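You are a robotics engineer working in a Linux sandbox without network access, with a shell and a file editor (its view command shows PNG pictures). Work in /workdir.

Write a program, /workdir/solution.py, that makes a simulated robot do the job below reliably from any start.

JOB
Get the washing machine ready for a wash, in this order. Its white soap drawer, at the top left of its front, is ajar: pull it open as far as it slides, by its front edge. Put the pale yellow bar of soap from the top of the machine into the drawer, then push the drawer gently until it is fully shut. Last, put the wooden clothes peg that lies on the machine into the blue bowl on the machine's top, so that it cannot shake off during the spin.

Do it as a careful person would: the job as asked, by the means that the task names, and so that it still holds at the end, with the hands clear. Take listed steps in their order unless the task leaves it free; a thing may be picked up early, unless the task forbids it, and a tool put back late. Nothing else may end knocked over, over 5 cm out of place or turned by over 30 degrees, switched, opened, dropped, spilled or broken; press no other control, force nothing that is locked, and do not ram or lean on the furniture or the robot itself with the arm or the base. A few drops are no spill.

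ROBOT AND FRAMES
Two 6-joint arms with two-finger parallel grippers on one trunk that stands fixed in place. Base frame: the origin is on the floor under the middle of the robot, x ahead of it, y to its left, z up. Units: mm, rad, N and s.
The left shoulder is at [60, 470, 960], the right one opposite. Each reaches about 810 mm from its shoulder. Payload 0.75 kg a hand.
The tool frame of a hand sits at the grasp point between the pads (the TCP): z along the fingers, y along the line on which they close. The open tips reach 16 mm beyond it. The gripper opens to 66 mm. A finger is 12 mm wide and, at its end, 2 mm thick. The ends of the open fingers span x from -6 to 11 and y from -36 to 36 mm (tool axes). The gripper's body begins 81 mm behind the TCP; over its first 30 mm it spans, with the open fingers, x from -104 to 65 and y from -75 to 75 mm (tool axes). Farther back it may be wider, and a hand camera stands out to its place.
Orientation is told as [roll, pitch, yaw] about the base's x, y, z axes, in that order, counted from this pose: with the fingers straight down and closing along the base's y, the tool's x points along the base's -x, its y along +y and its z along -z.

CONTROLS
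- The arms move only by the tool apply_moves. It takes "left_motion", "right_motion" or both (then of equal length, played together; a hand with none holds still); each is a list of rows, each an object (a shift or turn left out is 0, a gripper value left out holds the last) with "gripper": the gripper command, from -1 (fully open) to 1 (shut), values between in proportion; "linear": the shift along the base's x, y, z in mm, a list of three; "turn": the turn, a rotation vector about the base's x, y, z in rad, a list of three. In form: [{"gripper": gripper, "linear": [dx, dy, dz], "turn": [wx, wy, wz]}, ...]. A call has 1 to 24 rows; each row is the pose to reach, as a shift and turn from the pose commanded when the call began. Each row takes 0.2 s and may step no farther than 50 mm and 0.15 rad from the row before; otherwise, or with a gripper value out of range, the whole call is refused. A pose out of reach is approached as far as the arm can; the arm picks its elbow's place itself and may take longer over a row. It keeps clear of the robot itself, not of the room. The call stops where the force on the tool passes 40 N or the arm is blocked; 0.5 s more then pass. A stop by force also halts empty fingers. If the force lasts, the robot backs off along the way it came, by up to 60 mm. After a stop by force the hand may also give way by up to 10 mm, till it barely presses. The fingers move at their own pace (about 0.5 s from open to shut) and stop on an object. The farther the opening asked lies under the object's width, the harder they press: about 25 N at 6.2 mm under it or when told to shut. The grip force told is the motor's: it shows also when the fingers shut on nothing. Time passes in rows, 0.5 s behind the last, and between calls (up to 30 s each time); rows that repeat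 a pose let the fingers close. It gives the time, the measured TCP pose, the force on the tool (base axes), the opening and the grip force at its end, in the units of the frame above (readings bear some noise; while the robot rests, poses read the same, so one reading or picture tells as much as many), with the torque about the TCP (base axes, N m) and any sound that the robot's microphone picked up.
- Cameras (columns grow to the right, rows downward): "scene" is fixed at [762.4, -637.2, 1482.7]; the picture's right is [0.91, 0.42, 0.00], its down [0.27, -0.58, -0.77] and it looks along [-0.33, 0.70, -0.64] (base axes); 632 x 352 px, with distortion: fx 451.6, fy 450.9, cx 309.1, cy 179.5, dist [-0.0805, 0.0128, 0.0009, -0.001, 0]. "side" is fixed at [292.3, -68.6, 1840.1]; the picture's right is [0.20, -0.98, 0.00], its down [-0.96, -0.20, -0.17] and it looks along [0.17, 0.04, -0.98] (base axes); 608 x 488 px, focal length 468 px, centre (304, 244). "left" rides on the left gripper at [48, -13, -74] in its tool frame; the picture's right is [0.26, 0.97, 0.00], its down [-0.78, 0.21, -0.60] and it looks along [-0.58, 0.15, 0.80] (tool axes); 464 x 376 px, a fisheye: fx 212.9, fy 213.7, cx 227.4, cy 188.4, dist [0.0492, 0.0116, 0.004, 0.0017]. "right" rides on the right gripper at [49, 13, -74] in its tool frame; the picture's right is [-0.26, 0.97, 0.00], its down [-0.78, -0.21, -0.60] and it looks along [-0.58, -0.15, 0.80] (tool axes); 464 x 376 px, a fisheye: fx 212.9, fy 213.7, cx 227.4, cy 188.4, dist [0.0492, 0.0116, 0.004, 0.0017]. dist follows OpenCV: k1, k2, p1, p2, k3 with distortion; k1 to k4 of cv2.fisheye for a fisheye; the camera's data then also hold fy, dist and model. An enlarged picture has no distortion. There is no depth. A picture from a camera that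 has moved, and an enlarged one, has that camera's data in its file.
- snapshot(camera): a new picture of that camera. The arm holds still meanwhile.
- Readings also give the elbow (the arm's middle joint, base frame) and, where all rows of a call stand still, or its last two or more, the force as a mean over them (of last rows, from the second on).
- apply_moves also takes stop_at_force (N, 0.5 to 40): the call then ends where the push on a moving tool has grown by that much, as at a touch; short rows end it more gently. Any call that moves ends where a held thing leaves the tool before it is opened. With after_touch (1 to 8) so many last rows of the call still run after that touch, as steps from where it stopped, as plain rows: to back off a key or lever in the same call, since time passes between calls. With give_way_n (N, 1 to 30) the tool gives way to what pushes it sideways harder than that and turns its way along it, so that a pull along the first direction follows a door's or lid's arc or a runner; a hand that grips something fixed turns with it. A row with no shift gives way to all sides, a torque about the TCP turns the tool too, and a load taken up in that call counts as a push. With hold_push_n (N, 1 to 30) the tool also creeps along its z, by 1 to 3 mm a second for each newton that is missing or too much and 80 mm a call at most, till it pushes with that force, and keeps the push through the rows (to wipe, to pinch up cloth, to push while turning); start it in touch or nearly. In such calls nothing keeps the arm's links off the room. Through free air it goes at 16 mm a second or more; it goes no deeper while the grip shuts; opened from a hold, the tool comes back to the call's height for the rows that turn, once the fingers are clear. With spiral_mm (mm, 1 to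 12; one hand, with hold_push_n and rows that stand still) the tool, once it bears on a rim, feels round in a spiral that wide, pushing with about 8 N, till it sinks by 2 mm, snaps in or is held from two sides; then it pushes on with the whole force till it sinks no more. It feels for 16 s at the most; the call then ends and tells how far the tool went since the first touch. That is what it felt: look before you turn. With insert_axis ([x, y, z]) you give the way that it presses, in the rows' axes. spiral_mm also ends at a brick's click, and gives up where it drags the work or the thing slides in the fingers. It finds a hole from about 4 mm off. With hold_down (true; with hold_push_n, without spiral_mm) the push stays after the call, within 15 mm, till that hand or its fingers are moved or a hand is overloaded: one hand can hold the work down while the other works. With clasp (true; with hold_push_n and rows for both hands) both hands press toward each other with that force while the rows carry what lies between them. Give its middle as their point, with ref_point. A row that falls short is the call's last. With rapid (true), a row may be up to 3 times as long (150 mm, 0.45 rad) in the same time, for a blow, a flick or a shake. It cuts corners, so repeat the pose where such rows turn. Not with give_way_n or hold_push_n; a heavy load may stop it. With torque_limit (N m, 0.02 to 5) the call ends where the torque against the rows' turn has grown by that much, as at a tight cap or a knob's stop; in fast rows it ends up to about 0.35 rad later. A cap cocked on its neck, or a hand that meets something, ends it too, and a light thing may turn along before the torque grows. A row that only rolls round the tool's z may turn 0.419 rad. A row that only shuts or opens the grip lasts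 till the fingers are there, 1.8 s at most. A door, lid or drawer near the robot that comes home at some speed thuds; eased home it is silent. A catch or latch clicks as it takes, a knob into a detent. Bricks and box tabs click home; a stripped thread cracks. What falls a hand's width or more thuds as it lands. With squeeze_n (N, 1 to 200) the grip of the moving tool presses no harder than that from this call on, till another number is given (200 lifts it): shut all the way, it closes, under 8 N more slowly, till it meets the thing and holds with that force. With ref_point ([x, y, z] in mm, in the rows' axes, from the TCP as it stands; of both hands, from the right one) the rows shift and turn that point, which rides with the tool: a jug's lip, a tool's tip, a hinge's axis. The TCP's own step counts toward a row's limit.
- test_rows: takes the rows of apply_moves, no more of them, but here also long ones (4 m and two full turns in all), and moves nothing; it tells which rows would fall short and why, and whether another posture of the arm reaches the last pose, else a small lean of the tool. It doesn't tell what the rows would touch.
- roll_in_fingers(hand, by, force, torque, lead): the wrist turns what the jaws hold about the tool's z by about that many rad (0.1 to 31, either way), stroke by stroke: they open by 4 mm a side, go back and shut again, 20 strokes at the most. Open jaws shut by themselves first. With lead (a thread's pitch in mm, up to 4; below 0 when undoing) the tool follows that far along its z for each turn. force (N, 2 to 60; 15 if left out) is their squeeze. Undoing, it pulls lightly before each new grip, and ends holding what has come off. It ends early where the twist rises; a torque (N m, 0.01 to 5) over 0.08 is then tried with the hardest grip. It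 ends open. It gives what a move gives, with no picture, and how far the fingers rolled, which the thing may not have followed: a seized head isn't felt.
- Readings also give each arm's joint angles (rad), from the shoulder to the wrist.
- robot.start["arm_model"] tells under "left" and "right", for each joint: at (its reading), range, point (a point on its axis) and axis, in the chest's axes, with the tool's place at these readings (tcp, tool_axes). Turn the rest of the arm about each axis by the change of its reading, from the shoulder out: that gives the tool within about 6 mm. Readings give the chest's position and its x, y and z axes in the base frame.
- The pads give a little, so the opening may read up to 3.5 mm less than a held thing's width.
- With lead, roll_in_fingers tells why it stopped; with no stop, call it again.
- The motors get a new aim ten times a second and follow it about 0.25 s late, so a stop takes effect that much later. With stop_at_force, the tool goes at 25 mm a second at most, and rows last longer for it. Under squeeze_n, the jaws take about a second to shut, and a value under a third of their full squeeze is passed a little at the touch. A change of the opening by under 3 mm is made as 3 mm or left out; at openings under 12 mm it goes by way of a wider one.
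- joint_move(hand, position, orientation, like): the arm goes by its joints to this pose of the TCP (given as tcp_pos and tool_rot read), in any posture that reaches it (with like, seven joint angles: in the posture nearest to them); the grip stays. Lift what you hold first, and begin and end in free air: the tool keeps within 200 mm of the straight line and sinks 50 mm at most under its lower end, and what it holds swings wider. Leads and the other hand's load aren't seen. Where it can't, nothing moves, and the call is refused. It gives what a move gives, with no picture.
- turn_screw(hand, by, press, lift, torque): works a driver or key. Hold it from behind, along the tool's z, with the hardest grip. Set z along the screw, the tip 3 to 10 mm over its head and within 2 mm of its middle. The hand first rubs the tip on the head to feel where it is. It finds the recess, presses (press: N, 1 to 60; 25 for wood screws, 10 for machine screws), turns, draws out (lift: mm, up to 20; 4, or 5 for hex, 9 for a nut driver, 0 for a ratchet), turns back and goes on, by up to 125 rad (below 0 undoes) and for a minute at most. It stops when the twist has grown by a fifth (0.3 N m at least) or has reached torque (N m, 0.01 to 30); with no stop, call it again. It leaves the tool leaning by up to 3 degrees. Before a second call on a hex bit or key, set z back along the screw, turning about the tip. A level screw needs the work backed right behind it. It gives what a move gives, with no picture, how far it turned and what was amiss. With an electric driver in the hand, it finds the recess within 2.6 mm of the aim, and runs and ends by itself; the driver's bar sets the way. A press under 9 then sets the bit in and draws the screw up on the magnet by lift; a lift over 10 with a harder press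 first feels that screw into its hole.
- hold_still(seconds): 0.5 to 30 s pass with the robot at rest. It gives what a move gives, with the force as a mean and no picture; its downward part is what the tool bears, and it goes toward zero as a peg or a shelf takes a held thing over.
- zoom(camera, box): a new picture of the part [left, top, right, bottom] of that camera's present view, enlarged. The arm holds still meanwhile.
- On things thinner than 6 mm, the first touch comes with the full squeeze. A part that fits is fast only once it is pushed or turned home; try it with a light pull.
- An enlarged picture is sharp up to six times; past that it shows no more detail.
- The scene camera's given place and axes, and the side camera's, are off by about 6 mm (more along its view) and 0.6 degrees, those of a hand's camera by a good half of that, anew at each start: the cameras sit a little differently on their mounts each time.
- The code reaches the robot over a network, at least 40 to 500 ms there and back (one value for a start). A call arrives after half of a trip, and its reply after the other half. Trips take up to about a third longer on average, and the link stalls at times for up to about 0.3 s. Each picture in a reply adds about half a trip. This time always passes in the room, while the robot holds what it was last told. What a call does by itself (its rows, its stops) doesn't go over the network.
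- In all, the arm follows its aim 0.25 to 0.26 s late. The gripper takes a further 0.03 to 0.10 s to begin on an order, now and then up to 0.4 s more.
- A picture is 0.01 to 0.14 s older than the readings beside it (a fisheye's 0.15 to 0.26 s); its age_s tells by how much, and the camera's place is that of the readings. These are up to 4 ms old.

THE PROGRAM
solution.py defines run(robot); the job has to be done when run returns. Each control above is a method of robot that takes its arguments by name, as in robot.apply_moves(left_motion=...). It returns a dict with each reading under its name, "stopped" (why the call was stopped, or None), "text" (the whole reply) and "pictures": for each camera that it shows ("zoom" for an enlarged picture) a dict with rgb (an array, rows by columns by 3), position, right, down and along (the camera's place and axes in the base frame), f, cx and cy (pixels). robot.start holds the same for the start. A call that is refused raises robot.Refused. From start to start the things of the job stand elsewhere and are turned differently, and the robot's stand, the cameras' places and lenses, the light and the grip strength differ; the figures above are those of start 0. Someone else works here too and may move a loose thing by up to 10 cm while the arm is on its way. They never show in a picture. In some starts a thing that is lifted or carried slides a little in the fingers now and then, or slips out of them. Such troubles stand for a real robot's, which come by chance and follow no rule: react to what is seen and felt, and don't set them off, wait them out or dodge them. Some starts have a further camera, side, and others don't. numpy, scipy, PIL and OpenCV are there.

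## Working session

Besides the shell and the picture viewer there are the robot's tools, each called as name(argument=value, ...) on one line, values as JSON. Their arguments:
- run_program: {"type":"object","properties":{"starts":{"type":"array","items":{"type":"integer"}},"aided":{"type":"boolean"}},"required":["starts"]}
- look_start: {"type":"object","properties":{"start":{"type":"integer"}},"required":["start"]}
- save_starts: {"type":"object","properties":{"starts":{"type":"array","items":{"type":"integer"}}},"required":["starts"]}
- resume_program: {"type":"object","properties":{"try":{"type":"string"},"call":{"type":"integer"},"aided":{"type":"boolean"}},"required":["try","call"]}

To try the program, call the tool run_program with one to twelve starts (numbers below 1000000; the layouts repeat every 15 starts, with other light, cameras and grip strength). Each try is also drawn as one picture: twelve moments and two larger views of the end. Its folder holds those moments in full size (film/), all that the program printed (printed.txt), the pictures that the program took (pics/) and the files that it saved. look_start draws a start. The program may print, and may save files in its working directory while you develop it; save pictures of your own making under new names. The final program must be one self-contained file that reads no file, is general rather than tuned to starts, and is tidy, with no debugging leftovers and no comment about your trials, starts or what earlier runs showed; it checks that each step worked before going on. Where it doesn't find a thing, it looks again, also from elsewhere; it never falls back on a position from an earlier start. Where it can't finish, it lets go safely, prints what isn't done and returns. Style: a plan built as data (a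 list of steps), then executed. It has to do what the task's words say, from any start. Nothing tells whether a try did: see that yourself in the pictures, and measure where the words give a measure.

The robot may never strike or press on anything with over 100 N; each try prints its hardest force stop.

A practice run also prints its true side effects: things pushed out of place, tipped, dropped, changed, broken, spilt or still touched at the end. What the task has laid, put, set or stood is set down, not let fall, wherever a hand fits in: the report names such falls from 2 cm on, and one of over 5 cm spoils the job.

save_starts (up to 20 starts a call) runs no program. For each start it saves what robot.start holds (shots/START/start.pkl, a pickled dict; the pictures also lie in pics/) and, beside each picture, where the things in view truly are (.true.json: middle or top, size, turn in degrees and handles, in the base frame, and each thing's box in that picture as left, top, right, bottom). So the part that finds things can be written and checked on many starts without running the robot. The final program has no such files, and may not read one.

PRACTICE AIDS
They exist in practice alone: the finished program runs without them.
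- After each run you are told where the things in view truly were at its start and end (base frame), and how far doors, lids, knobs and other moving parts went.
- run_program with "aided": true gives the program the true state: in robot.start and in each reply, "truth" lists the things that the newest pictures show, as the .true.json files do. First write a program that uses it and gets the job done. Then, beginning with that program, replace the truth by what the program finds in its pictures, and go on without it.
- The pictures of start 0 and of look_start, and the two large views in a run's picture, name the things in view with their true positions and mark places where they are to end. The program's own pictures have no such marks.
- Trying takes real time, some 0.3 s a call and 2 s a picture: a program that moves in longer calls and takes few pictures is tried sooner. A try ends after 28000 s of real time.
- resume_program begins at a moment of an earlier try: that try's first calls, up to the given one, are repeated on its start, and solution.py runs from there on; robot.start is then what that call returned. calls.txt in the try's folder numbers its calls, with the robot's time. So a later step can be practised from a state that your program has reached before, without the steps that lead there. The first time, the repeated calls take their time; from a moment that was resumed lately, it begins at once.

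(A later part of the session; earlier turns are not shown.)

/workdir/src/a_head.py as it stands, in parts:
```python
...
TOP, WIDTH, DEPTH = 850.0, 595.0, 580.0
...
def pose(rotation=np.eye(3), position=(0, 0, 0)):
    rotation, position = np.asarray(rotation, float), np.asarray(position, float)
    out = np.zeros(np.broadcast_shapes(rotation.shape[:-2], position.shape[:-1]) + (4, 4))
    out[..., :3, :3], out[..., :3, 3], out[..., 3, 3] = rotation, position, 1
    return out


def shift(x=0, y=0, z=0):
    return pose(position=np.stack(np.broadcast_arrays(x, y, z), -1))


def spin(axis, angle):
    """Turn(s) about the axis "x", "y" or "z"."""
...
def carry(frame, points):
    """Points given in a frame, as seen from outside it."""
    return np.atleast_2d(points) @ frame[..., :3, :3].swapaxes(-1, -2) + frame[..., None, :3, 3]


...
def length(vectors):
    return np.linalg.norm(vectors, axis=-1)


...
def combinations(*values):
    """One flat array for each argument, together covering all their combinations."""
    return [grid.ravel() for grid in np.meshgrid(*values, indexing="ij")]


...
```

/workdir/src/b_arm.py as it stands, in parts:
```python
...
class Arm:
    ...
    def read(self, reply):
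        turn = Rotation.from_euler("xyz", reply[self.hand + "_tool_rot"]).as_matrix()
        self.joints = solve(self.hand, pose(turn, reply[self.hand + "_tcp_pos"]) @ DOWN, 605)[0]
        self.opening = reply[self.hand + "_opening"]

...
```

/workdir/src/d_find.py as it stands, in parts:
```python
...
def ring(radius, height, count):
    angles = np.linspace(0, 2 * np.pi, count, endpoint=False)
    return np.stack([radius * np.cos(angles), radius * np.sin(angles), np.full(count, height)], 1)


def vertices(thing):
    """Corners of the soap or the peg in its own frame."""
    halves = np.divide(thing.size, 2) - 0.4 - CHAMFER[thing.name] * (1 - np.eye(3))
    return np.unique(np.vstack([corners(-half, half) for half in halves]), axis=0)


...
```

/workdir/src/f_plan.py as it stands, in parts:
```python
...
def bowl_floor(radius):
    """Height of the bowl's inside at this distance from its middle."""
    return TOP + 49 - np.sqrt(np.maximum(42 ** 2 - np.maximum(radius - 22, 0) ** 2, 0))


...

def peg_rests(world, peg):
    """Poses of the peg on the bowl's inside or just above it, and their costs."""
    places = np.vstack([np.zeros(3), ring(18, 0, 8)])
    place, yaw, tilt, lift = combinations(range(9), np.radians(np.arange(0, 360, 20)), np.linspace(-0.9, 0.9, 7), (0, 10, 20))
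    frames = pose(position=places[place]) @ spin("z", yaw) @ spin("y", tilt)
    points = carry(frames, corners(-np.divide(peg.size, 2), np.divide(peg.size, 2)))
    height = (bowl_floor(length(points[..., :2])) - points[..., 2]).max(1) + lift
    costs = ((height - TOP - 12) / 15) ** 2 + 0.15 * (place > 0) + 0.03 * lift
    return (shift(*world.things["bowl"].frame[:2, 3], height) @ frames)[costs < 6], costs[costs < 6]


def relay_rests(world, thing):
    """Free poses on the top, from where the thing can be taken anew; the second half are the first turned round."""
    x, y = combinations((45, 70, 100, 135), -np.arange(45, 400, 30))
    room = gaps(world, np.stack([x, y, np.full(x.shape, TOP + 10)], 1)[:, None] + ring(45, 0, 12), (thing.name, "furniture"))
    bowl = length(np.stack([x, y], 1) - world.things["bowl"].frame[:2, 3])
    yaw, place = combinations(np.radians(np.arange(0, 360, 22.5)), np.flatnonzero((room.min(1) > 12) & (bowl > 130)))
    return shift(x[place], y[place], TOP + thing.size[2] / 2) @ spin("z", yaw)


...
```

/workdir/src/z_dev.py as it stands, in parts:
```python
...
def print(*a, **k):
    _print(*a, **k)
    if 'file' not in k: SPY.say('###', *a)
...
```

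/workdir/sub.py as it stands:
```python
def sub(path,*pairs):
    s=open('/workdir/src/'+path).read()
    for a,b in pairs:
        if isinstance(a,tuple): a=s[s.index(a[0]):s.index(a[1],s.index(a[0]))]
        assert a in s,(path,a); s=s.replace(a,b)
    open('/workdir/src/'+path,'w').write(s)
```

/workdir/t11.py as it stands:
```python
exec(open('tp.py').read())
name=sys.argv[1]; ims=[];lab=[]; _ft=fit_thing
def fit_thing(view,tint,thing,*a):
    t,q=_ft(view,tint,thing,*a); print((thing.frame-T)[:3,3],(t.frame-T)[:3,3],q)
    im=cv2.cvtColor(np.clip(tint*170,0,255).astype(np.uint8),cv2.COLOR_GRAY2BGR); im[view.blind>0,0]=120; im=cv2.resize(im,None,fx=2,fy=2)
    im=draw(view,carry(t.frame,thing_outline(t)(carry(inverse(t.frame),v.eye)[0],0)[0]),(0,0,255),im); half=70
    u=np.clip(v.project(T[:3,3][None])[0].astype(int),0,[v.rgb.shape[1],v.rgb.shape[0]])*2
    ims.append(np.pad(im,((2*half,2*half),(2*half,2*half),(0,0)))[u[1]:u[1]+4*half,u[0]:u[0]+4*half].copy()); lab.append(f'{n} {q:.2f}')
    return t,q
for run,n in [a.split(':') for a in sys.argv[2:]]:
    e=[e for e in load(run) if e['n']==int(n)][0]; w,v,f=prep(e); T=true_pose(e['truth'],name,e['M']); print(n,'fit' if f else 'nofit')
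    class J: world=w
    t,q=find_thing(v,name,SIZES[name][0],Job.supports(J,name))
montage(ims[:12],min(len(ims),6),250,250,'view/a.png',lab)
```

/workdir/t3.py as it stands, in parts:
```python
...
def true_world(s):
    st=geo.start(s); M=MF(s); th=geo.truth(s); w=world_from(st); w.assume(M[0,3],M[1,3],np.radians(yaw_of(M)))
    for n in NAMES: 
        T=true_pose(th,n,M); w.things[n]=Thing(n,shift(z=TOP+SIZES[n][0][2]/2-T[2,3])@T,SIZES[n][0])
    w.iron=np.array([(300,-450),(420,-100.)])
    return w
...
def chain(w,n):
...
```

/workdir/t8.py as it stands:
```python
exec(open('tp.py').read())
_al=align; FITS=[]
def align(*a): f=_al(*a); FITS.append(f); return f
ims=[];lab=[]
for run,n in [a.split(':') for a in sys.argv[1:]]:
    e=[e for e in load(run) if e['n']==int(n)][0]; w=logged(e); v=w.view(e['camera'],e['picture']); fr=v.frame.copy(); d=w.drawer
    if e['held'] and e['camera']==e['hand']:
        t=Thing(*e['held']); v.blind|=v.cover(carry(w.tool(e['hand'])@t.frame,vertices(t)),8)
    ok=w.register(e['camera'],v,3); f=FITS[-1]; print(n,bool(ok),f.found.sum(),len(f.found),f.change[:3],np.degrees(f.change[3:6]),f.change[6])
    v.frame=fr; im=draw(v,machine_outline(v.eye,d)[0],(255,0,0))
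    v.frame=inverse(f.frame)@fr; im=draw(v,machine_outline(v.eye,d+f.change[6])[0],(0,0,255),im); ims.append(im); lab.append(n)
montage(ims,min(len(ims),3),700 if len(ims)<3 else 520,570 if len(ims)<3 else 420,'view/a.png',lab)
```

run_program(starts=[10,11,12,13,14,16], aided=true)

```text
start 10: the program ran to its end; ended at 225 s after 118 calls; force stops 0; side effects: none; picture: runs/018_start10/film.png
truly, at the start (base frame, mm): washing machine soap drawer middle [507.0, 56.0, 770.0], slid to 40.0 (shut 0.0, open 200.0); home-made soap bar middle [591.0, -102.0, 867.0], turned 23.0 degrees; clothes peg middle [477.0, -119.0, 855.0], turned 96.0 degrees; bowl middle [586.0, -340.0, 877.0], turned -158.0 degrees; washing machine program dial middle [456.0, -125.0, 776.0], turned to -0.0 degrees (shut 0.0, open 315.0)
truly, at the end (base frame, mm): washing machine soap drawer middle [547.0, 56.0, 770.0], slid to -0.0 (shut 0.0, open 200.0); home-made soap bar middle [561.0, 98.0, 758.0], turned 91.0 degrees; clothes peg middle [585.0, -342.0, 865.0], turned 21.0 degrees; bowl middle [586.0, -340.0, 877.0], turned -158.0 degrees; washing machine start button middle [464.0, -385.0, 760.0], slid to -0.0 (shut 0.0, open 2.0); washing machine power button middle [464.0, -280.0, 760.0], slid to -0.0 (shut 0.0, open 2.0)
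truly, parts that move: washing machine soap drawer slides from 0 (shut) to 200 (open) mm: 40 at the start, -0 to 200 on the way, -0 at the end; washing machine program dial turns from 0 (shut) to 315 (open) degrees: -0 at the start, -0 to -0 on the way, -0 at the end; washing machine start button slides from 0 (shut) to 2 (open) mm: -0 at the start, -0 to -0 on the way, -0 at the end; washing machine power button slides from 0 (shut) to 2 (open) mm: -0 at the start, -0 to -0 on the way, -0 at the end; iron heat dial turns from 0 (shut) to 270 (open) degrees: 0 at the start, 0 to 0 on the way, 0 at the end; washing machine door turns from 0 (shut) to 130 (open) degrees: 0 at the start, 0 to 0 on the way, 0 at the end; kettle switch turns from 0 (shut) to 14 (open) degrees: 0 at the start, 0 to 0 on the way, 0 at the end; kettle lid turns from 0 (shut) to 82 (open) degrees: -0 at the start, -0 to -0 on the way, -0 at the end
done: find the machine and the things on it
done: pull the soap drawer fully open
done: put the soap into the drawer
done: push the drawer shut
done: put the peg into the bowl

start 11: the program ran to its end; ended at 699 s after 441 calls; force stops 2, the hardest at 54 N; side effects: none; picture: runs/018_start11/film.png
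truly, at the start (base frame, mm): washing machine soap drawer middle [557.0, 56.0, 770.0], slid to 40.0 (shut 0.0, open 200.0); home-made soap bar middle [592.0, -58.0, 867.0], turned -54.0 degrees; clothes peg middle [632.0, -167.0, 855.0], turned -176.0 degrees; bowl middle [685.0, -366.0, 877.0], turned -109.0 degrees; washing machine program dial middle [506.0, -125.0, 776.0], turned to -0.0 degrees (shut 0.0, open 315.0)
truly, at the end (base frame, mm): washing machine soap drawer middle [597.0, 56.0, 770.0], slid to -0.0 (shut 0.0, open 200.0); clothes peg middle [686.0, -364.0, 865.0], turned -159.0 degrees; bowl middle [686.0, -366.0, 877.0], turned -109.0 degrees
truly, parts that move: washing machine soap drawer slides from 0 (shut) to 200 (open) mm: 40 at the start, 0 to 200 on the way, -0 at the end; washing machine program dial turns from 0 (shut) to 315 (open) degrees: -0 at the start, -0 to -0 on the way, -0 at the end; washing machine door turns from 0 (shut) to 130 (open) degrees: 0 at the start, 0 to 0 on the way, 0 at the end; washing machine start button slides from 0 (shut) to 2 (open) mm: -0 at the start, -0 to -0 on the way, -0 at the end; iron heat dial turns from 0 (shut) to 270 (open) degrees: 0 at the start, 0 to 0 on the way, 0 at the end; washing machine power button slides from 0 (shut) to 2 (open) mm: -0 at the start, -0 to -0 on the way, -0 at the end; kettle switch turns from 0 (shut) to 14 (open) degrees: 0 at the start, 0 to 0 on the way, 0 at the end; kettle lid turns from 0 (shut) to 82 (open) degrees: -0 at the start, -0 to -0 on the way, -0 at the end
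done: find the machine and the things on it
done: pull the soap drawer fully open
done: put the soap into the drawer
push the drawer shut: the drawer is not to be seen
push the drawer shut: the drawer is not to be seen
done: push the drawer shut
put the peg into the bowl: the peg did not get to its place
put the peg into the bowl: the peg did not get to its place
put the peg into the bowl: the peg did not get to its place
put the peg into the bowl: the peg did not get to its place
done: put the peg into the bowl

start 12: the program ran to its end; ended at 204 s after 114 calls; force stops 1, the hardest at 40 N; side effects: clothes peg was let fall 3 cm into its place; picture: runs/018_start12/film.png
truly, at the start (base frame, mm): washing machine soap drawer middle [461.0, 44.0, 770.0], slid to 40.0 (shut 0.0, open 200.0); home-made soap bar middle [618.0, 173.0, 867.0], turned 5.0 degrees; clothes peg middle [522.0, -11.0, 855.0], turned -6.0 degrees; bowl middle [692.0, -72.0, 877.0], turned -77.0 degrees; washing machine program dial middle [552.0, -120.0, 776.0], turned to -0.0 degrees (shut 0.0, open 315.0)
truly, at the end (base frame, mm): washing machine soap drawer middle [489.0, 73.0, 770.0], slid to -0.0 (shut 0.0, open 200.0); home-made soap bar middle [480.0, 125.0, 758.0], turned -45.0 degrees; clothes peg middle [693.0, -90.0, 865.0], turned 26.0 degrees; bowl middle [687.0, -75.0, 877.0], turned -70.0 degrees
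truly, parts that move: washing machine soap drawer slides from 0 (shut) to 200 (open) mm: 40 at the start, -0 to 200 on the way, -0 at the end; washing machine program dial turns from 0 (shut) to 315 (open) degrees: -0 at the start, -0 to -0 on the way, -0 at the end; washing machine power button slides from 0 (shut) to 2 (open) mm: -0 at the start, -0 to -0 on the way, -0 at the end; washing machine door turns from 0 (shut) to 130 (open) degrees: 0 at the start, 0 to 0 on the way, 0 at the end; iron heat dial turns from 0 (shut) to 270 (open) degrees: 0 at the start, 0 to 0 on the way, 0 at the end; washing machine start button slides from 0 (shut) to 2 (open) mm: -0 at the start, -0 to -0 on the way, -0 at the end
done: find the machine and the things on it
done: pull the soap drawer fully open
done: put the soap into the drawer
done: push the drawer shut
done: put the peg into the bowl

start 13: the program ran to its end; ended at 252 s after 113 calls; force stops 0; side effects: none; picture: runs/018_start13/film.png
truly, at the start (base frame, mm): washing machine soap drawer middle [507.0, 106.0, 770.0], slid to 40.0 (shut 0.0, open 200.0); home-made soap bar middle [540.0, -18.0, 867.0], turned 51.0 degrees; clothes peg middle [558.0, -162.0, 855.0], turned 57.0 degrees; bowl middle [723.0, -240.0, 877.0], turned -176.0 degrees; washing machine program dial middle [456.0, -75.0, 776.0], turned to -0.0 degrees (shut 0.0, open 315.0); washing machine power button middle [464.0, -230.0, 760.0], slid to -0.0 (shut 0.0, open 2.0)
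truly, at the end (base frame, mm): washing machine soap drawer middle [547.0, 106.0, 770.0], slid to -0.0 (shut 0.0, open 200.0); home-made soap bar middle [578.0, 149.0, 758.0], turned 90.0 degrees; clothes peg middle [717.0, -241.0, 865.0], turned 5.0 degrees; bowl middle [723.0, -240.0, 877.0], turned -177.0 degrees; clay cup middle [581.0, -540.0, 915.0], turned 43.0 degrees; washing machine start button middle [464.0, -335.0, 760.0], slid to -0.0 (shut 0.0, open 2.0)
truly, parts that move: washing machine soap drawer slides from 0 (shut) to 200 (open) mm: 40 at the start, -0 to 200 on the way, -0 at the end; washing machine program dial turns from 0 (shut) to 315 (open) degrees: -0 at the start, -0 to -0 on the way, -0 at the end; washing machine power button slides from 0 (shut) to 2 (open) mm: -0 at the start, -0 to -0 on the way, -0 at the end; washing machine start button slides from 0 (shut) to 2 (open) mm: -0 at the start, -0 to -0 on the way, -0 at the end; washing machine door turns from 0 (shut) to 130 (open) degrees: 0 at the start, 0 to 0 on the way, 0 at the end; iron heat dial turns from 0 (shut) to 270 (open) degrees: 0 at the start, 0 to 0 on the way, 0 at the end; kettle switch turns from 0 (shut) to 14 (open) degrees: 0 at the start, 0 to 0 on the way, 0 at the end; kettle lid turns from 0 (shut) to 82 (open) degrees: -0 at the start, -0 to -0 on the way, -0 at the end
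done: find the machine and the things on it
done: pull the soap drawer fully open
done: put the soap into the drawer
done: push the drawer shut
done: put the peg into the bowl

start 14: the program ran to its end; ended at 294 s after 151 calls; force stops 3, the hardest at 56 N; side effects: none; picture: runs/018_start14/film.png
truly, at the start (base frame, mm): washing machine soap drawer middle [461.0, 115.0, 770.0], slid to 40.0 (shut 0.0, open 200.0); home-made soap bar middle [544.0, 276.0, 867.0], turned -143.0 degrees; clothes peg middle [518.0, 132.0, 855.0], turned -150.0 degrees; bowl middle [670.0, 62.0, 877.0], turned -146.0 degrees; washing machine program dial middle [552.0, -49.0, 776.0], turned to -0.0 degrees (shut 0.0, open 315.0)
truly, at the end (base frame, mm): washing machine soap drawer middle [489.0, 143.0, 770.0], slid to -0.0 (shut 0.0, open 200.0); home-made soap bar middle [478.0, 194.0, 758.0], turned 135.0 degrees; clothes peg middle [518.0, 132.0, 855.0], turned -150.0 degrees; bowl middle [670.0, 62.0, 877.0], turned -146.0 degrees
truly, parts that move: washing machine soap drawer slides from 0 (shut) to 200 (open) mm: 40 at the start, -0 to 200 on the way, -0 at the end; washing machine program dial turns from 0 (shut) to 315 (open) degrees: -0 at the start, -0 to -0 on the way, -0 at the end; washing machine power button slides from 0 (shut) to 2 (open) mm: -0 at the start, -0 to -0 on the way, -0 at the end; iron heat dial turns from 0 (shut) to 270 (open) degrees: 0 at the start, 0 to 0 on the way, 0 at the end; washing machine door turns from 0 (shut) to 130 (open) degrees: 0 at the start, 0 to 0 on the way, 0 at the end; washing machine start button slides from 0 (shut) to 2 (open) mm: -0 at the start, -0 to -0 on the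 way, -0 at the end
done: find the machine and the things on it
done: pull the soap drawer fully open
done: put the soap into the drawer
push the drawer shut: the drawer is not to be seen
push the drawer shut: the drawer is not to be seen
push the drawer shut: the drawer is not to be seen
push the drawer shut: the drawer is not to be seen
NOT done: push the drawer shut
NOT done: put the peg into the bowl

start 16: the program ran to its end; ended at 229 s after 127 calls; force stops 0; side effects: clothes peg was let fall 2 cm into its place; picture: runs/018_start16/film.png
truly, at the start (base frame, mm): washing machine soap drawer middle [461.0, 44.0, 770.0], slid to 40.0 (shut 0.0, open 200.0); home-made soap bar middle [580.0, 98.0, 867.0], turned -37.0 degrees; clothes peg middle [586.0, 176.0, 855.0], turned 124.0 degrees; bowl middle [649.0, -17.0, 877.0], turned 53.0 degrees; washing machine program dial middle [552.0, -120.0, 776.0], turned to -0.0 degrees (shut 0.0, open 315.0)
truly, at the end (base frame, mm): washing machine soap drawer middle [489.0, 73.0, 770.0], slid to 0.0 (shut 0.0, open 200.0); clothes peg middle [651.0, -14.0, 865.0], turned 145.0 degrees; bowl middle [649.0, -17.0, 877.0], turned 53.0 degrees
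truly, parts that move: washing machine soap drawer slides from 0 (shut) to 200 (open) mm: 40 at the start, -0 to 200 on the way, 0 at the end; washing machine program dial turns from 0 (shut) to 315 (open) degrees: -0 at the start, -0 to -0 on the way, -0 at the end; iron heat dial turns from 0 (shut) to 270 (open) degrees: 0 at the start, 0 to 0 on the way, 0 at the end; washing machine door turns from 0 (shut) to 130 (open) degrees: 0 at the start, 0 to 0 on the way, 0 at the end
done: find the machine and the things on it
done: pull the soap drawer fully open
done: put the soap into the drawer
done: push the drawer shut
done: put the peg into the bowl
```

```bash
cd /workdir; ./dv 018_start14 60 115 'look (scene|side)' | cut -c1-130 | head -50
```

```text
[60] glide r [-26.3 -107. 818.5] miss [-0.3 -0.8 0.5] T F [-13.3 -20.5 2.3]
[61] glide r [-22.3 -107. 818.5] miss [0.5 -0.7 0.7] T F [-14.6 -22. 2.7]
[62] glide r [-18.3 -107. 818.5] miss [0.6 -0.5 0.6] T F [-14.2 -21.3 2.7]
[63] glide r [-14.3 -107. 818.5] miss [0.4 -0.9 0.7] T F [-10.3 -15.1 6.8]
[64] None ['heard: click'] {'heard': 'click'}
[64] glide r [-11.3 -107. 818.5] miss [0.8 -0.8 0.7] T F [-18.4 -28.1 4.6]
[65] glide r [-10.1 -106.2 817.8] miss [1.9 0.1 0.] T F [-16.1 -24.2 5.5]
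[66] glide r [-37. -106.3 837.8] miss [0.1 -0.7 3.8] F [13.4 22.6 -5.2]
[67] glide r [-37.2 -105.6 904.1] miss [-0.8 -0.6 -0.5] F [1.5 -0.2 -9.3]
[68] grip 66.0 -> 65.8
[69] travel right [-10.6 -63.6 941.] y-1.60 l-0.00 r0.00 miss [0.4 -0.4 -3.2] span 696
[70] look right 16/21 sl 0/0 ch [-2.1 2.9 -0.5] [0.8 0.3 -0.] d 0.7/-0.0
[71] glide r [-120.6 -91.3 948.6] miss [0.1 -0. 1.5] F [18.1 29.9 4.5]
[72] look right 15/18 sl 0/0 ch [-0.5 0.4 -0.4] [-0.1 0.1 -0.1] d 0.7/-0.0
[73] glide r [-75.2 -91.6 947.4] miss [-1.9 0.8 -1.3] F [-15.7 -25.8 -6.4]
[74] look right 18/20 sl 0/0 ch [-0.3 0.4 -0.1] [-0.1 -0. 0.1] d 0.7/-0.0
[74] ### push the drawer shut: the drawer is not to be seen
[75] travel right [-30. -107. 935.5] y-0.00 l0.55 r0.00 miss [1.6 1. 1.5] span 559
[76] look right 51/55 sl 14/15 ch [1.3 -4.8 -0.] [-0.8 -0.3 0.3] d 0.0/-0.0
[77] grip 0 -> 0.0
[78] travel right [-29.3 -107. 905.5] y-0.00 l0.55 r0.00 miss [-0.4 -1.5 1.] span 552
[79] glide r [-29.3 -107. 883.] miss [-0.6 1. -0.] F [1.5 2.6 6.1]
[80] glide r [-29.3 -107. 861.5] miss [1.1 0.1 1.3] F [2.5 4.3 4.8]
[81] glide r [-29.3 -107. 840.] miss [2.3 -1. 0.3] F [-4.1 -7.1 4.6]
[82] glide r [-29.3 -107. 818.5] miss [-1. 1.4 -2.2] F [0.4 1.8 5.5]
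[83] glide r [-26.3 -107. 818.5] miss [-0.9 -2.1 -2.] T F [-10.5 -20.5 2.5]
[84] glide r [-22.3 -107. 818.5] miss [-0.7 -5. -1.4] T F [-11.5 -19.8 1.7]
[85] glide r [-18.3 -107. 818.5] miss [-2.2 0.1 -1.5] T F [-12.1 -19.6 1.3]
[86] glide r [-14.3 -107. 818.5] miss [-1.1 -0.6 -2.2] T F [-12.9 -20.1 2.3]
[87] glide r [-11.3 -107. 818.5] miss [-0.2 -1.1 -2.7] T F [-15.5 -25.6 3.3]
[88] glide r [-7.1 -107. 821.2] miss [3.6 -1.1 0.3] T F [-11.4 -15. 13.8]
[89] STOP  4 (right hand): the force on the tool passed its limit at 53 N (the readings are from after the stop); the commanded po
[89] glide r [-2.9 -107. 824.] miss [8. -2. 3.4] T F [-3.7 -0.6 4.1]
[90] glide r [-8.9 -105. 820.5] miss [1.9 -0.2 0.2] T F [-17.6 -26.9 5.3]
[91] glide r [-35.8 -104.8 840.3] miss [1.4 0.3 6.4] F [13.5 21.5 -5.7]
[92] glide r [-37.2 -105.1 903.9] miss [0.2 -0.4 -0.3] F [0.1 1.4 -8.8]
[93] grip 66.0 -> 65.9
[94] travel right [-10.6 -63.6 941.] y-1.60 l-0.00 r0.00 miss [-0.6 -0.2 -1.8] span 694
[95] look right 15/21 sl 0/0 ch [-1.6 2.6 0.4] [0.6 0.3 0.1] d 0.0/-0.0
[96] glide r [-118.3 -90.6 946.9] miss [-1.1 -0.5 1.1] F [15.8 27.5 4.2]
[97] look right 16/18 sl 0/0 ch [-0.7 0.8 -0.1] [0.1 0.1 -0.1] d 0.0/-0.0
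[98] glide r [-71.6 -90.9 945.8] miss [-0.5 0.5 -0.3] F [-15.8 -26.9 -6.5]
[99] look right 17/20 sl 0/0 ch [-0.2 0.4 -0.3] [-0. -0. 0.] d 0.0/-0.0
[99] ### push the drawer shut: the drawer is not to be seen
[100] travel right [-29.3 -107. 935.5] y-0.00 l0.55 r0.00 miss [2.2 0.4 0.1] span 558
[101] look right 54/57 sl 14/14 ch [1.7 -4.2 -0.2] [-0.3 -0.4 0.2] d 0.0/-0.0
[102] grip 0 -> 0.0
[103] travel right [-29.3 -107. 905.5] y-0.00 l0.55 r0.00 miss [-0.8 -0.2 2.] span 550
[104] glide r [-29.3 -107. 882.3] miss [1.2 0.7 0.] F [2.3 3. 6.5]
[105] glide r [-29.3 -107. 861.] miss [-0.3 1.1 0.4] F [1. 1.2 4.9]
```

```bash
cd /workdir; ./dv 018_start11 95 175 'glide' | cut -c1-130 | head -50
```

```text
[95] look left 69/73 sl 13/14 ch [-2. -5.4 -4.] [-1.7 0.4 0.7] d 0.1/0.0
[96] grip 0 -> 0.0
[97] travel left [-29.4 -107. 905.5] y-0.00 l0.55 r0.00 miss [1.1 -0.3 1.9] span 536
[112] STOP  3 (left hand): the force on the tool passed its limit at 54 N (the readings are from after the stop); the commanded po
[116] grip 66.0 -> 66.0
[117] travel left [47.9 -54.3 940.2] y-1.20 l0.60 r0.00 miss [-1.2 -2. 1.4] span 551
[118] look left 31/55 sl 7/8 ch [-0.4 2.3 -3.] [0.7 -0.1 -0.3] d 3.1/-0.0
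[120] look left NOFIT d 3.1/-0.0
[122] look left 45/72 sl 2/4 ch [-1.5 0.3 0.5] [-0.1 0.1 -0.2] d 3.1/-0.0
[122] ### push the drawer shut: the drawer is not to be seen
[123] travel left [-32.4 -107. 935.5] y-0.00 l0.55 r0.00 miss [0.9 1. -0.7] span 540
[124] look left 67/73 sl 13/15 ch [-0.2 -2.7 -0.7] [-0.5 -0.1 -0.1] d 0.0/-0.0
[125] grip 0 -> 0.0
[126] travel left [-29.3 -107. 905.5] y-0.00 l0.55 r0.00 miss [0.7 -0.6 1.7] span 535
[140] STOP  3 (left hand): the force on the tool passed its limit at 41 N (the readings are from after the stop); the commanded po
[144] grip 66.0 -> 66.0
[146] travel left [18.9 -53.9 940.2] y-1.60 l0.60 r0.00 miss [-0.5 -2.4 -0.8] span 558
[147] look left 64/72 sl 15/16 ch [-2.6 -0.5 -0.9] [0.2 0.6 -0.2] d 0.2/-0.0
[147] ### done: push the drawer shut
[147] PICK peg right cost 1.1 turn 0 y0.00 l0.75 r0.00 [0. 0. -1.7]
[148] travel left [-226.4 190.6 1164.6] y-0.74 l0.60 r0.00 miss [3.3 1.9 0.1] span 399
[149] travel right [44.6 -339.4 918.7] y0.07 l0.75 r0.00 miss [-0.9 -1.9 3.7] span 474
[150] look right NOFIT d 0.0/-0.0
[150] spot peg 1 NOT FOUND
[151] look scene 23/34 sl 0/0 ch [-0.2 -0. 0.] [0. 0. -0.] d 0.0/-0.0
[152] look right NOFIT d 0.0/-0.0
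[153] look left NOFIT d 0.0/-0.0
[154] look side 41/54 sl 6/7 ch [-0. -0. 0.1] [-0. -0. 0.] d 0.0/-0.0
[154] spot peg 2 [111.2, -333.1, 855.]), (72.0, 13.0, 10.0), 'err [-4.8 1.4 -0.] -0 tilt 0')
[154] PICK peg right cost 1.1 turn 0 y0.00 l0.75 r0.00 [0. 0. -1.7]
[155] travel right [55.3 -336.6 918.7] y0.06 l0.75 r0.00 miss [-0.8 0.4 0.3] span 485
[156] look right NOFIT d 0.0/-0.0
[156] spot peg 1 NOT FOUND
[157] look scene 24/34 sl 0/0 ch [-0.1 -0. 0.] [-0. 0. -0.] d 0.0/-0.0
[158] look right NOFIT d 0.0/-0.0
[159] look left NOFIT d 0.0/-0.0
[160] look side 41/54 sl 6/7 ch [-0. -0. 0.1] [-0. -0. 0.] d 0.0/-0.0
[160] spot peg 2 [109.8, -332.3, 855.]), (72.0, 13.0, 10.0), 'err [-6.2 2.2 -0.] -0 tilt 0')
[160] PICK peg right cost 1.1 turn 0 y0.00 l0.75 r0.00 [0. 0. -1.7]
[161] travel right [53.9 -335.8 918.7] y0.06 l0.75 r0.00 miss [0.7 1. -1.5] span 484
[162] look right NOFIT d 0.0/-0.0
[162] spot peg 1 NOT FOUND
[163] look scene 24/34 sl 0/0 ch [-0.1 -0. 0.] [-0. 0. -0.] d 0.0/-0.0
[164] look right NOFIT d 0.0/-0.0
[165] look left NOFIT d 0.0/-0.0
[166] look side 41/54 sl 6/7 ch [-0. -0. 0.1] [-0. -0. 0.] d 0.0/-0.0
[166] spot peg 2 [111.2, -333.1, 855.]), (72.0, 13.0, 10.0), 'err [-4.8 1.4 -0.] -0 tilt 0')
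[166] PICK peg right cost 1.1 turn 0 y0.00 l0.75 r0.00 [0. 0. -1.7]
[167] travel right [55.3 -336.7 918.7] y0.06 l0.75 r0.00 miss [-0. 0.9 -0.2] span 484
[168] look right NOFIT d 0.0/-0.0
```

```bash
cd /workdir; python3 t8.py 018_start11:150 018_start11:153 018_start11:120; python3 t11.py peg 018_start11:150 >o1.txt; cp view/a.png view/b.png;  python3 t8.py 018_start11:150 018_start11:153 018_start11:120 >/dev/null; cat o1.txt
```

```text
150 False 13 27 [-1.3 -3.2 -6.9] [-0.1  0.6 -0.1] 0.0
153 False 2 11 [-0.1  0.3 -0.4] [ 0.2  0.  -0. ] 0.0
120 True 29 52 [-0.6  0.4  0.1] [-0.   0.1 -0.1] 0.592299207460341
150 nofit
[-20.8  -8.5   0. ] [-11.4  -8.3  -0. ] 0.5303030303030303
[-19.8  -8.5   0. ] [-11.3  -8.3  -0.1] 0.5454545454545454
[ 44.  291.5   0. ] [ 44.3 303.6   0.7] 0
```

View /workdir/view/a.png

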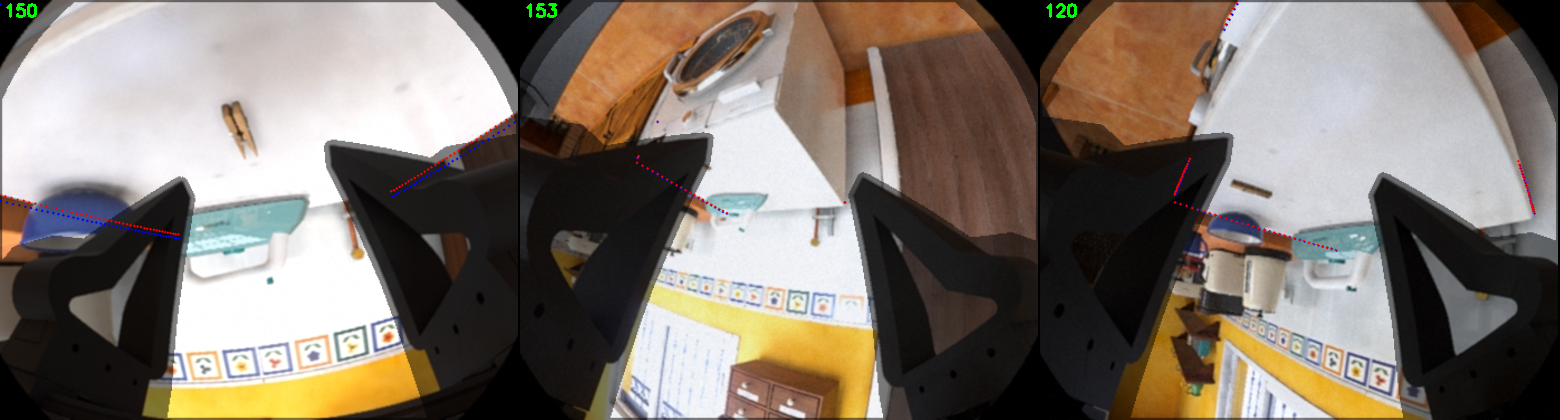

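```bash
cd /workdir; python3 - <<'EOF'
from sub import sub
sub('f_plan.py',(('def peg_rests(','def relay_rests('),'''def peg_rests(world, peg):
    """Poses of the peg on the bowl's inside or, if need be, just above it, and their costs."""
    places = np.vstack([np.zeros(3), ring(12, 0, 6), ring(24, 0, 10)])
    place, yaw, tilt, lift = combinations(range(len(places)), np.radians(np.arange(0, 360, 22.5)), np.linspace(-1.2, 1.2, 13), (0, 15))
    frames = pose(position=places[place]) @ spin("z", yaw) @ spin("y", tilt)
    points = carry(frames, vertices(peg))
    radius = length(points[..., :2])
    height = (bowl_floor(radius) - points[..., 2]).max(1) + lift
    costs = ((height - TOP - 12) / 30) ** 2 + (np.maximum(radius.max(1) - 42, 0) / 12) ** 2 + 0.4 * lift
    return (shift(*world.things["bowl"].frame[:2, 3], height) @ frames)[costs < 8], costs[costs < 8]


'''))
EOF
cat > t13.py <<'EOF'
exec(open('t3.py').read().split("if __name__")[0])
for s in map(int,sys.argv[1:]):
    w=true_world(s); w.drawer=0; del w.things['soap']; print(s,chain(w,'peg'),flush=True)
EOF
(python3 t13.py 0 1 13 > o1.txt &  python3 t13.py 12 14 8 > o2.txt; wait); cat o1.txt o2.txt | sed 's/G y0.00//; s/  */ /g' | cut -c1-170
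```

```text
0 
 peg right cost 3.2 l0.60 r0.00 off [ 0. 0. -2.2] skew 0 span 558 -> relay [ 45. -375. 855.] tilt 0 tool y-0.39 l0.60 r-0.00 span 503 crowd 0.0 2s
 peg right cost 1.4 l-0.15 r0.00 off [15. 0. -4.3] skew 0 span 544 -> goal [ 158.6 -265.6 893.6] tilt 69 tool y0.79 l1.05 r0.00 span 552 crowd 0.0 2s
1 
 peg left cost 2.3 l-0.15 r0.00 off [15. 0. -4.3] skew 0 span 567 -> goal [ 138.6 -265.7 893.7] tilt 69 tool y-1.57 l1.05 r0.00 span 570 crowd 0.0 3s
13 
 peg right cost 1.2 l-0.15 r0.00 off [15. 0. -4.3] skew 0 span 550 -> goal [ 251. -467.9 889.9] tilt 57 tool y0.39 l0.85 r0.00 span 552 crowd 0.0 3s
12 
 peg right cost 4.6 l-0.30 r-0.20 off [15. 0. 1.2] skew 11 span 572 -> goal [ 98.7 -357.8 893.4] tilt 69 tool y-0.00 l0.90 r-0.20 span 565 crowd 0.0 2s
14 
 peg left cost 1.5 l0.30 r0.00 off [-15. 0. -3.6] skew 0 span 552 -> goal [ 144.3 -274.9 893.5] tilt 69 tool y1.96 l-0.90 r0.00 span 557 crowd 0.0 2s
8 
 peg right cost 1.5 l-0.15 r0.00 off [15. 0. -4.3] skew 0 span 531 -> goal [ 229.6 -322.6 893.6] tilt 69 tool y0.79 l1.05 r0.00 span 548 crowd 0.0 2s
```

```bash
cd /workdir; ls; wc -l src/*; cat src/a_head.py src/b_arm.py
```

```text
ba1.py
body.py
build.sh
cal.py
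corr.pkl
dev_survey.py
dv
geo.py
kin.py
lay.py
mont.py
o1.txt
o2.txt
pics
runs
shots
solution.py
src
start0
sub.py
summ.py
t1.py
t10.py
t11.py
t13.py
t2.py
t3.py
t4.py
t5.py
t6.py
t7.py
t8.py
t9.py
tp.py
trk.py
view
xlib.py
  107 src/a_head.py
  102 src/b_arm.py
  235 src/c_view.py
  195 src/d_find.py
  167 src/e_world.py
  258 src/f_plan.py
  143 src/g_move.py
  281 src/h_job.py
   69 src/z_dev.py
 1557 total
"""Get a washing machine ready: open the soap drawer, put the soap in, shut it, put the peg in the bowl.

Work is planned in the machine's frame: its origin lies on the floor under the front left corner of
the top, x points into the machine, y to the left and z up. Poses are 4 x 4 matrices, lengths are mm.
"""
from collections import namedtuple
from copy import copy
from itertools import product

import cv2
import numpy as np
from scipy.ndimage import map_coordinates
from scipy.spatial.transform import Rotation

# ---------------------------------------------------------------- shapes

Box = namedtuple("Box", "low high rounding slides")
TOP, WIDTH, DEPTH = 850.0, 595.0, 580.0
TRAVEL = 200.0
SLAB = Box((0, -WIDTH, 825), (DEPTH, 0, TOP), 4, False)
PANEL = Box((-2, -213, 727), (16.5, -2.5, 821), 4, True)
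LIP = Box((-27.5, -167.5, 740), (-1, -47.5, 762), 1, True)
TRAY = Box((16.5, -197.5, 735), (230, -24, 812), 0, True)
BODY = Box((16, 1 - WIDTH, 10), (DEPTH, -1, 825), 3, False)
FASCIA = Box((0, 1 - WIDTH, 727), (20, -215, 822), 0, False)
DIAL = Box((-15, -320, 750), (5, -265, 802), 0, False)
PORTHOLE = Box((-40, -520, 200), (16, -75, 660), 0, False)
TRAY_FLOOR = 739.0
SOAP_BAY = (-110.3, -26.3)
SOAP = (70.0, 50.0, 35.0)
PEG = (72.0, 13.0, 10.0)
BOWL_RADIUS, BOWL_HEIGHT = 70.0, 53.0
IRON_HEIGHT = 155.0

# Straight edges of a finger in the tool frame, y counted from its tip: start, end, outward direction.
FINGER_EDGES = (((-2.8, 0.4, 11.5), (-22.6, 5.8, -45), (-1, 0, 0)),
                ((1.5, 0, 16), (5.7, 0, 16), (0, 0, 1)),
                ((9.5, 4.4, 11), (17, 18.9, -25), (1, 0.3, 0)))
TIP = np.array([3.6, 0, 16])
WIDEST = 66.0


class Trouble(Exception):
    """A step cannot go on as planned."""


# ---------------------------------------------------------------- poses

def pose(rotation=np.eye(3), position=(0, 0, 0)):
    rotation, position = np.asarray(rotation, float), np.asarray(position, float)
    out = np.zeros(np.broadcast_shapes(rotation.shape[:-2], position.shape[:-1]) + (4, 4))
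    out[..., :3, :3], out[..., :3, 3], out[..., 3, 3] = rotation, position, 1
    return out


def shift(x=0, y=0, z=0):
    return pose(position=np.stack(np.broadcast_arrays(x, y, z), -1))


def spin(axis, angle):
    """Turn(s) about the axis "x", "y" or "z"."""
    i, j = {"x": (1, 2), "y": (2, 0), "z": (0, 1)}[axis]
    out = np.tile(np.eye(4), np.shape(angle) + (1, 1))
    out[..., i, i] = out[..., j, j] = np.cos(angle)
    out[..., j, i], out[..., i, j] = np.sin(angle), -np.sin(angle)
    return out


def twist(vector):
    """The pose made of a shift and a rotation vector."""
    return pose(Rotation.from_rotvec(vector[3:6]).as_matrix(), vector[:3])


def inverse(frame):
    back = frame[..., :3, :3].swapaxes(-1, -2)
    return pose(back, -(back @ frame[..., :3, 3:])[..., 0])


def carry(frame, points):
    """Points given in a frame, as seen from outside it."""
    return np.atleast_2d(points) @ frame[..., :3, :3].swapaxes(-1, -2) + frame[..., None, :3, 3]


def turn_between(start, end):
    return Rotation.from_matrix(end[:3, :3] @ start[:3, :3].T).as_rotvec()


def length(vectors):
    return np.linalg.norm(vectors, axis=-1)


def unit(vectors):
    return vectors / (length(vectors)[..., None] + 1e-9)


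def combinations(*values):
    """One flat array for each argument, together covering all their combinations."""
    return [grid.ravel() for grid in np.meshgrid(*values, indexing="ij")]


def corners(low, high):
    return np.array(list(product(*zip(low, high))), float)


DOWN = pose(np.diag([-1.0, 1.0, -1.0]))


# ---------------------------------------------------------------- arms

HANDS = ("left", "right")
SHOULDERS = {"left": np.array([60, 470, 960.0]), "right": np.array([60, -470, 960.0])}
UPPER_ARM, FOREARM, HAND = (60, 0, 300), 300, 200
LONGEST = 597.0
TABLE = ((-230, -600, 770), (172, 600, 835))


def links(hand, joints):
    """Base-frame poses of the elbow, the wrist and the tool."""
    q = np.moveaxis(joints, -1, 0)
    elbow = shift(*SHOULDERS[hand]) @ spin("z", q[0]) @ spin("y", q[1]) @ shift(*UPPER_ARM)
    wrist = elbow @ spin("y", q[2]) @ shift(z=FOREARM)
    return elbow, wrist, wrist @ spin("z", q[3]) @ spin("y", q[4]) @ spin("z", q[5]) @ shift(z=HAND)


def forward(hand, joints):
    return links(hand, joints)[2]


def solve(hand, tool, longest=LONGEST):
    """Joint angles for tool poses (the nearest, where out of reach) and the wrist's distance from the shoulder."""
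    wrist = tool[..., :3, 3] - HAND * tool[..., :3, 2] - SHOULDERS[hand]
    upper, offset = length(UPPER_ARM), np.arctan2(UPPER_ARM[0], UPPER_ARM[2])
    span = np.clip(length(wrist), 50, longest)
    bend = np.arccos((span ** 2 - upper ** 2 - FOREARM ** 2) / (2 * upper * FOREARM))
    heading = np.arctan2(wrist[..., 1], wrist[..., 0])
    pitch = (np.arctan2(length(wrist[..., :2]), wrist[..., 2])
             - np.arctan2(FOREARM * np.sin(bend), upper + FOREARM * np.cos(bend)))
    rest = spin("y", -pitch - bend) @ spin("z", -heading) @ tool
    joints = [heading, pitch - offset, bend + offset, np.arctan2(rest[..., 1, 2], rest[..., 0, 2]),
              np.arccos(np.clip(rest[..., 2, 2], -1, 1)), np.arctan2(rest[..., 2, 1], -rest[..., 2, 0])]
    return np.stack(joints, -1), length(wrist)


def play(hand, joints):
    """How far the joints rest from their command after turning forth and after turning back."""
    out = (length((links(hand, joints)[1][:3, 3] - SHOULDERS[hand])[:2]) - 450) / 100
    return (np.array([-2.7, 7 + 1.9 * out, -4.5, -2, -0.5, -3]) / 1000,
            np.array([2.7, 46.5 + 8 * out, 12, 2, 8, 3]) / 1000)


class Arm:
    """Drives one arm along joint paths, taking up the play of its joints."""

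    def __init__(self, robot, hand):
        self.robot, self.hand = robot, hand
        self.read(robot.start)
        self.settle()
        self.clicked = False

    def settle(self):
        """Go on from where the arm stands."""
        self.aim = self.joints
        self.command = self.joints - np.mean(play(self.hand, self.joints), 0)

    def read(self, reply):
        turn = Rotation.from_euler("xyz", reply[self.hand + "_tool_rot"]).as_matrix()
        self.joints = solve(self.hand, pose(turn, reply[self.hand + "_tcp_pos"]) @ DOWN, 605)[0]
        self.opening = reply[self.hand + "_opening"]

    def send(self, rows):
        reply = self.robot.apply_moves(**{self.hand + "_motion": rows})
        self.read(reply)
        self.clicked |= "click" in str(reply.get("heard"))
        return reply["stopped"]

    def grip(self, opening):
        self.send([{"gripper": float(np.clip(1 - 2 * opening / WIDEST, -1, 1))}] * 2)

    def commands_for(self, path):
        """Joint commands, one a row, under which the joints follow the path."""
        commands = [self.command]
        for joints in path:
            forth, back = play(self.hand, joints)
            wanted = joints - np.where(joints > self.aim, forth, back)
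            needless = (abs(joints - self.aim) < 0.002) & (abs(wanted - commands[-1]) > 0.004)
            wanted, self.aim = np.where(needless, commands[-1], wanted), np.where(needless, self.aim, joints)
            before, after = forward(self.hand, np.array([commands[-1], wanted]))
            rows = int(max(length(after[:3, 3] - before[:3, 3]) / 42, length(turn_between(before, after)) / 0.13)) + 1
            commands += list(np.linspace(commands[-1], wanted, rows + 1)[1:])
        return commands[1:] + commands[-1:]

    def follow(self, path, touching=False):
        """Run along a path; returns why the robot stopped, or None."""
        commands = self.commands_for(path)
        for first in range(0, len(commands), 24):
            part = np.array(commands[first:first + 24])
            start = forward(self.hand, self.command)
            stopped = self.send([{"linear": (row[:3, 3] - start[:3, 3]).tolist(), "turn": turn_between(start, row).tolist()}
                                 for row in forward(self.hand, part)])
            self.command = part[-1]
            if stopped:
                self.settle()
                return stopped
        if not touching:
            self.command = self.command + 0.8 * (self.joints - self.aim)
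            self.aim = self.joints
        return None
```

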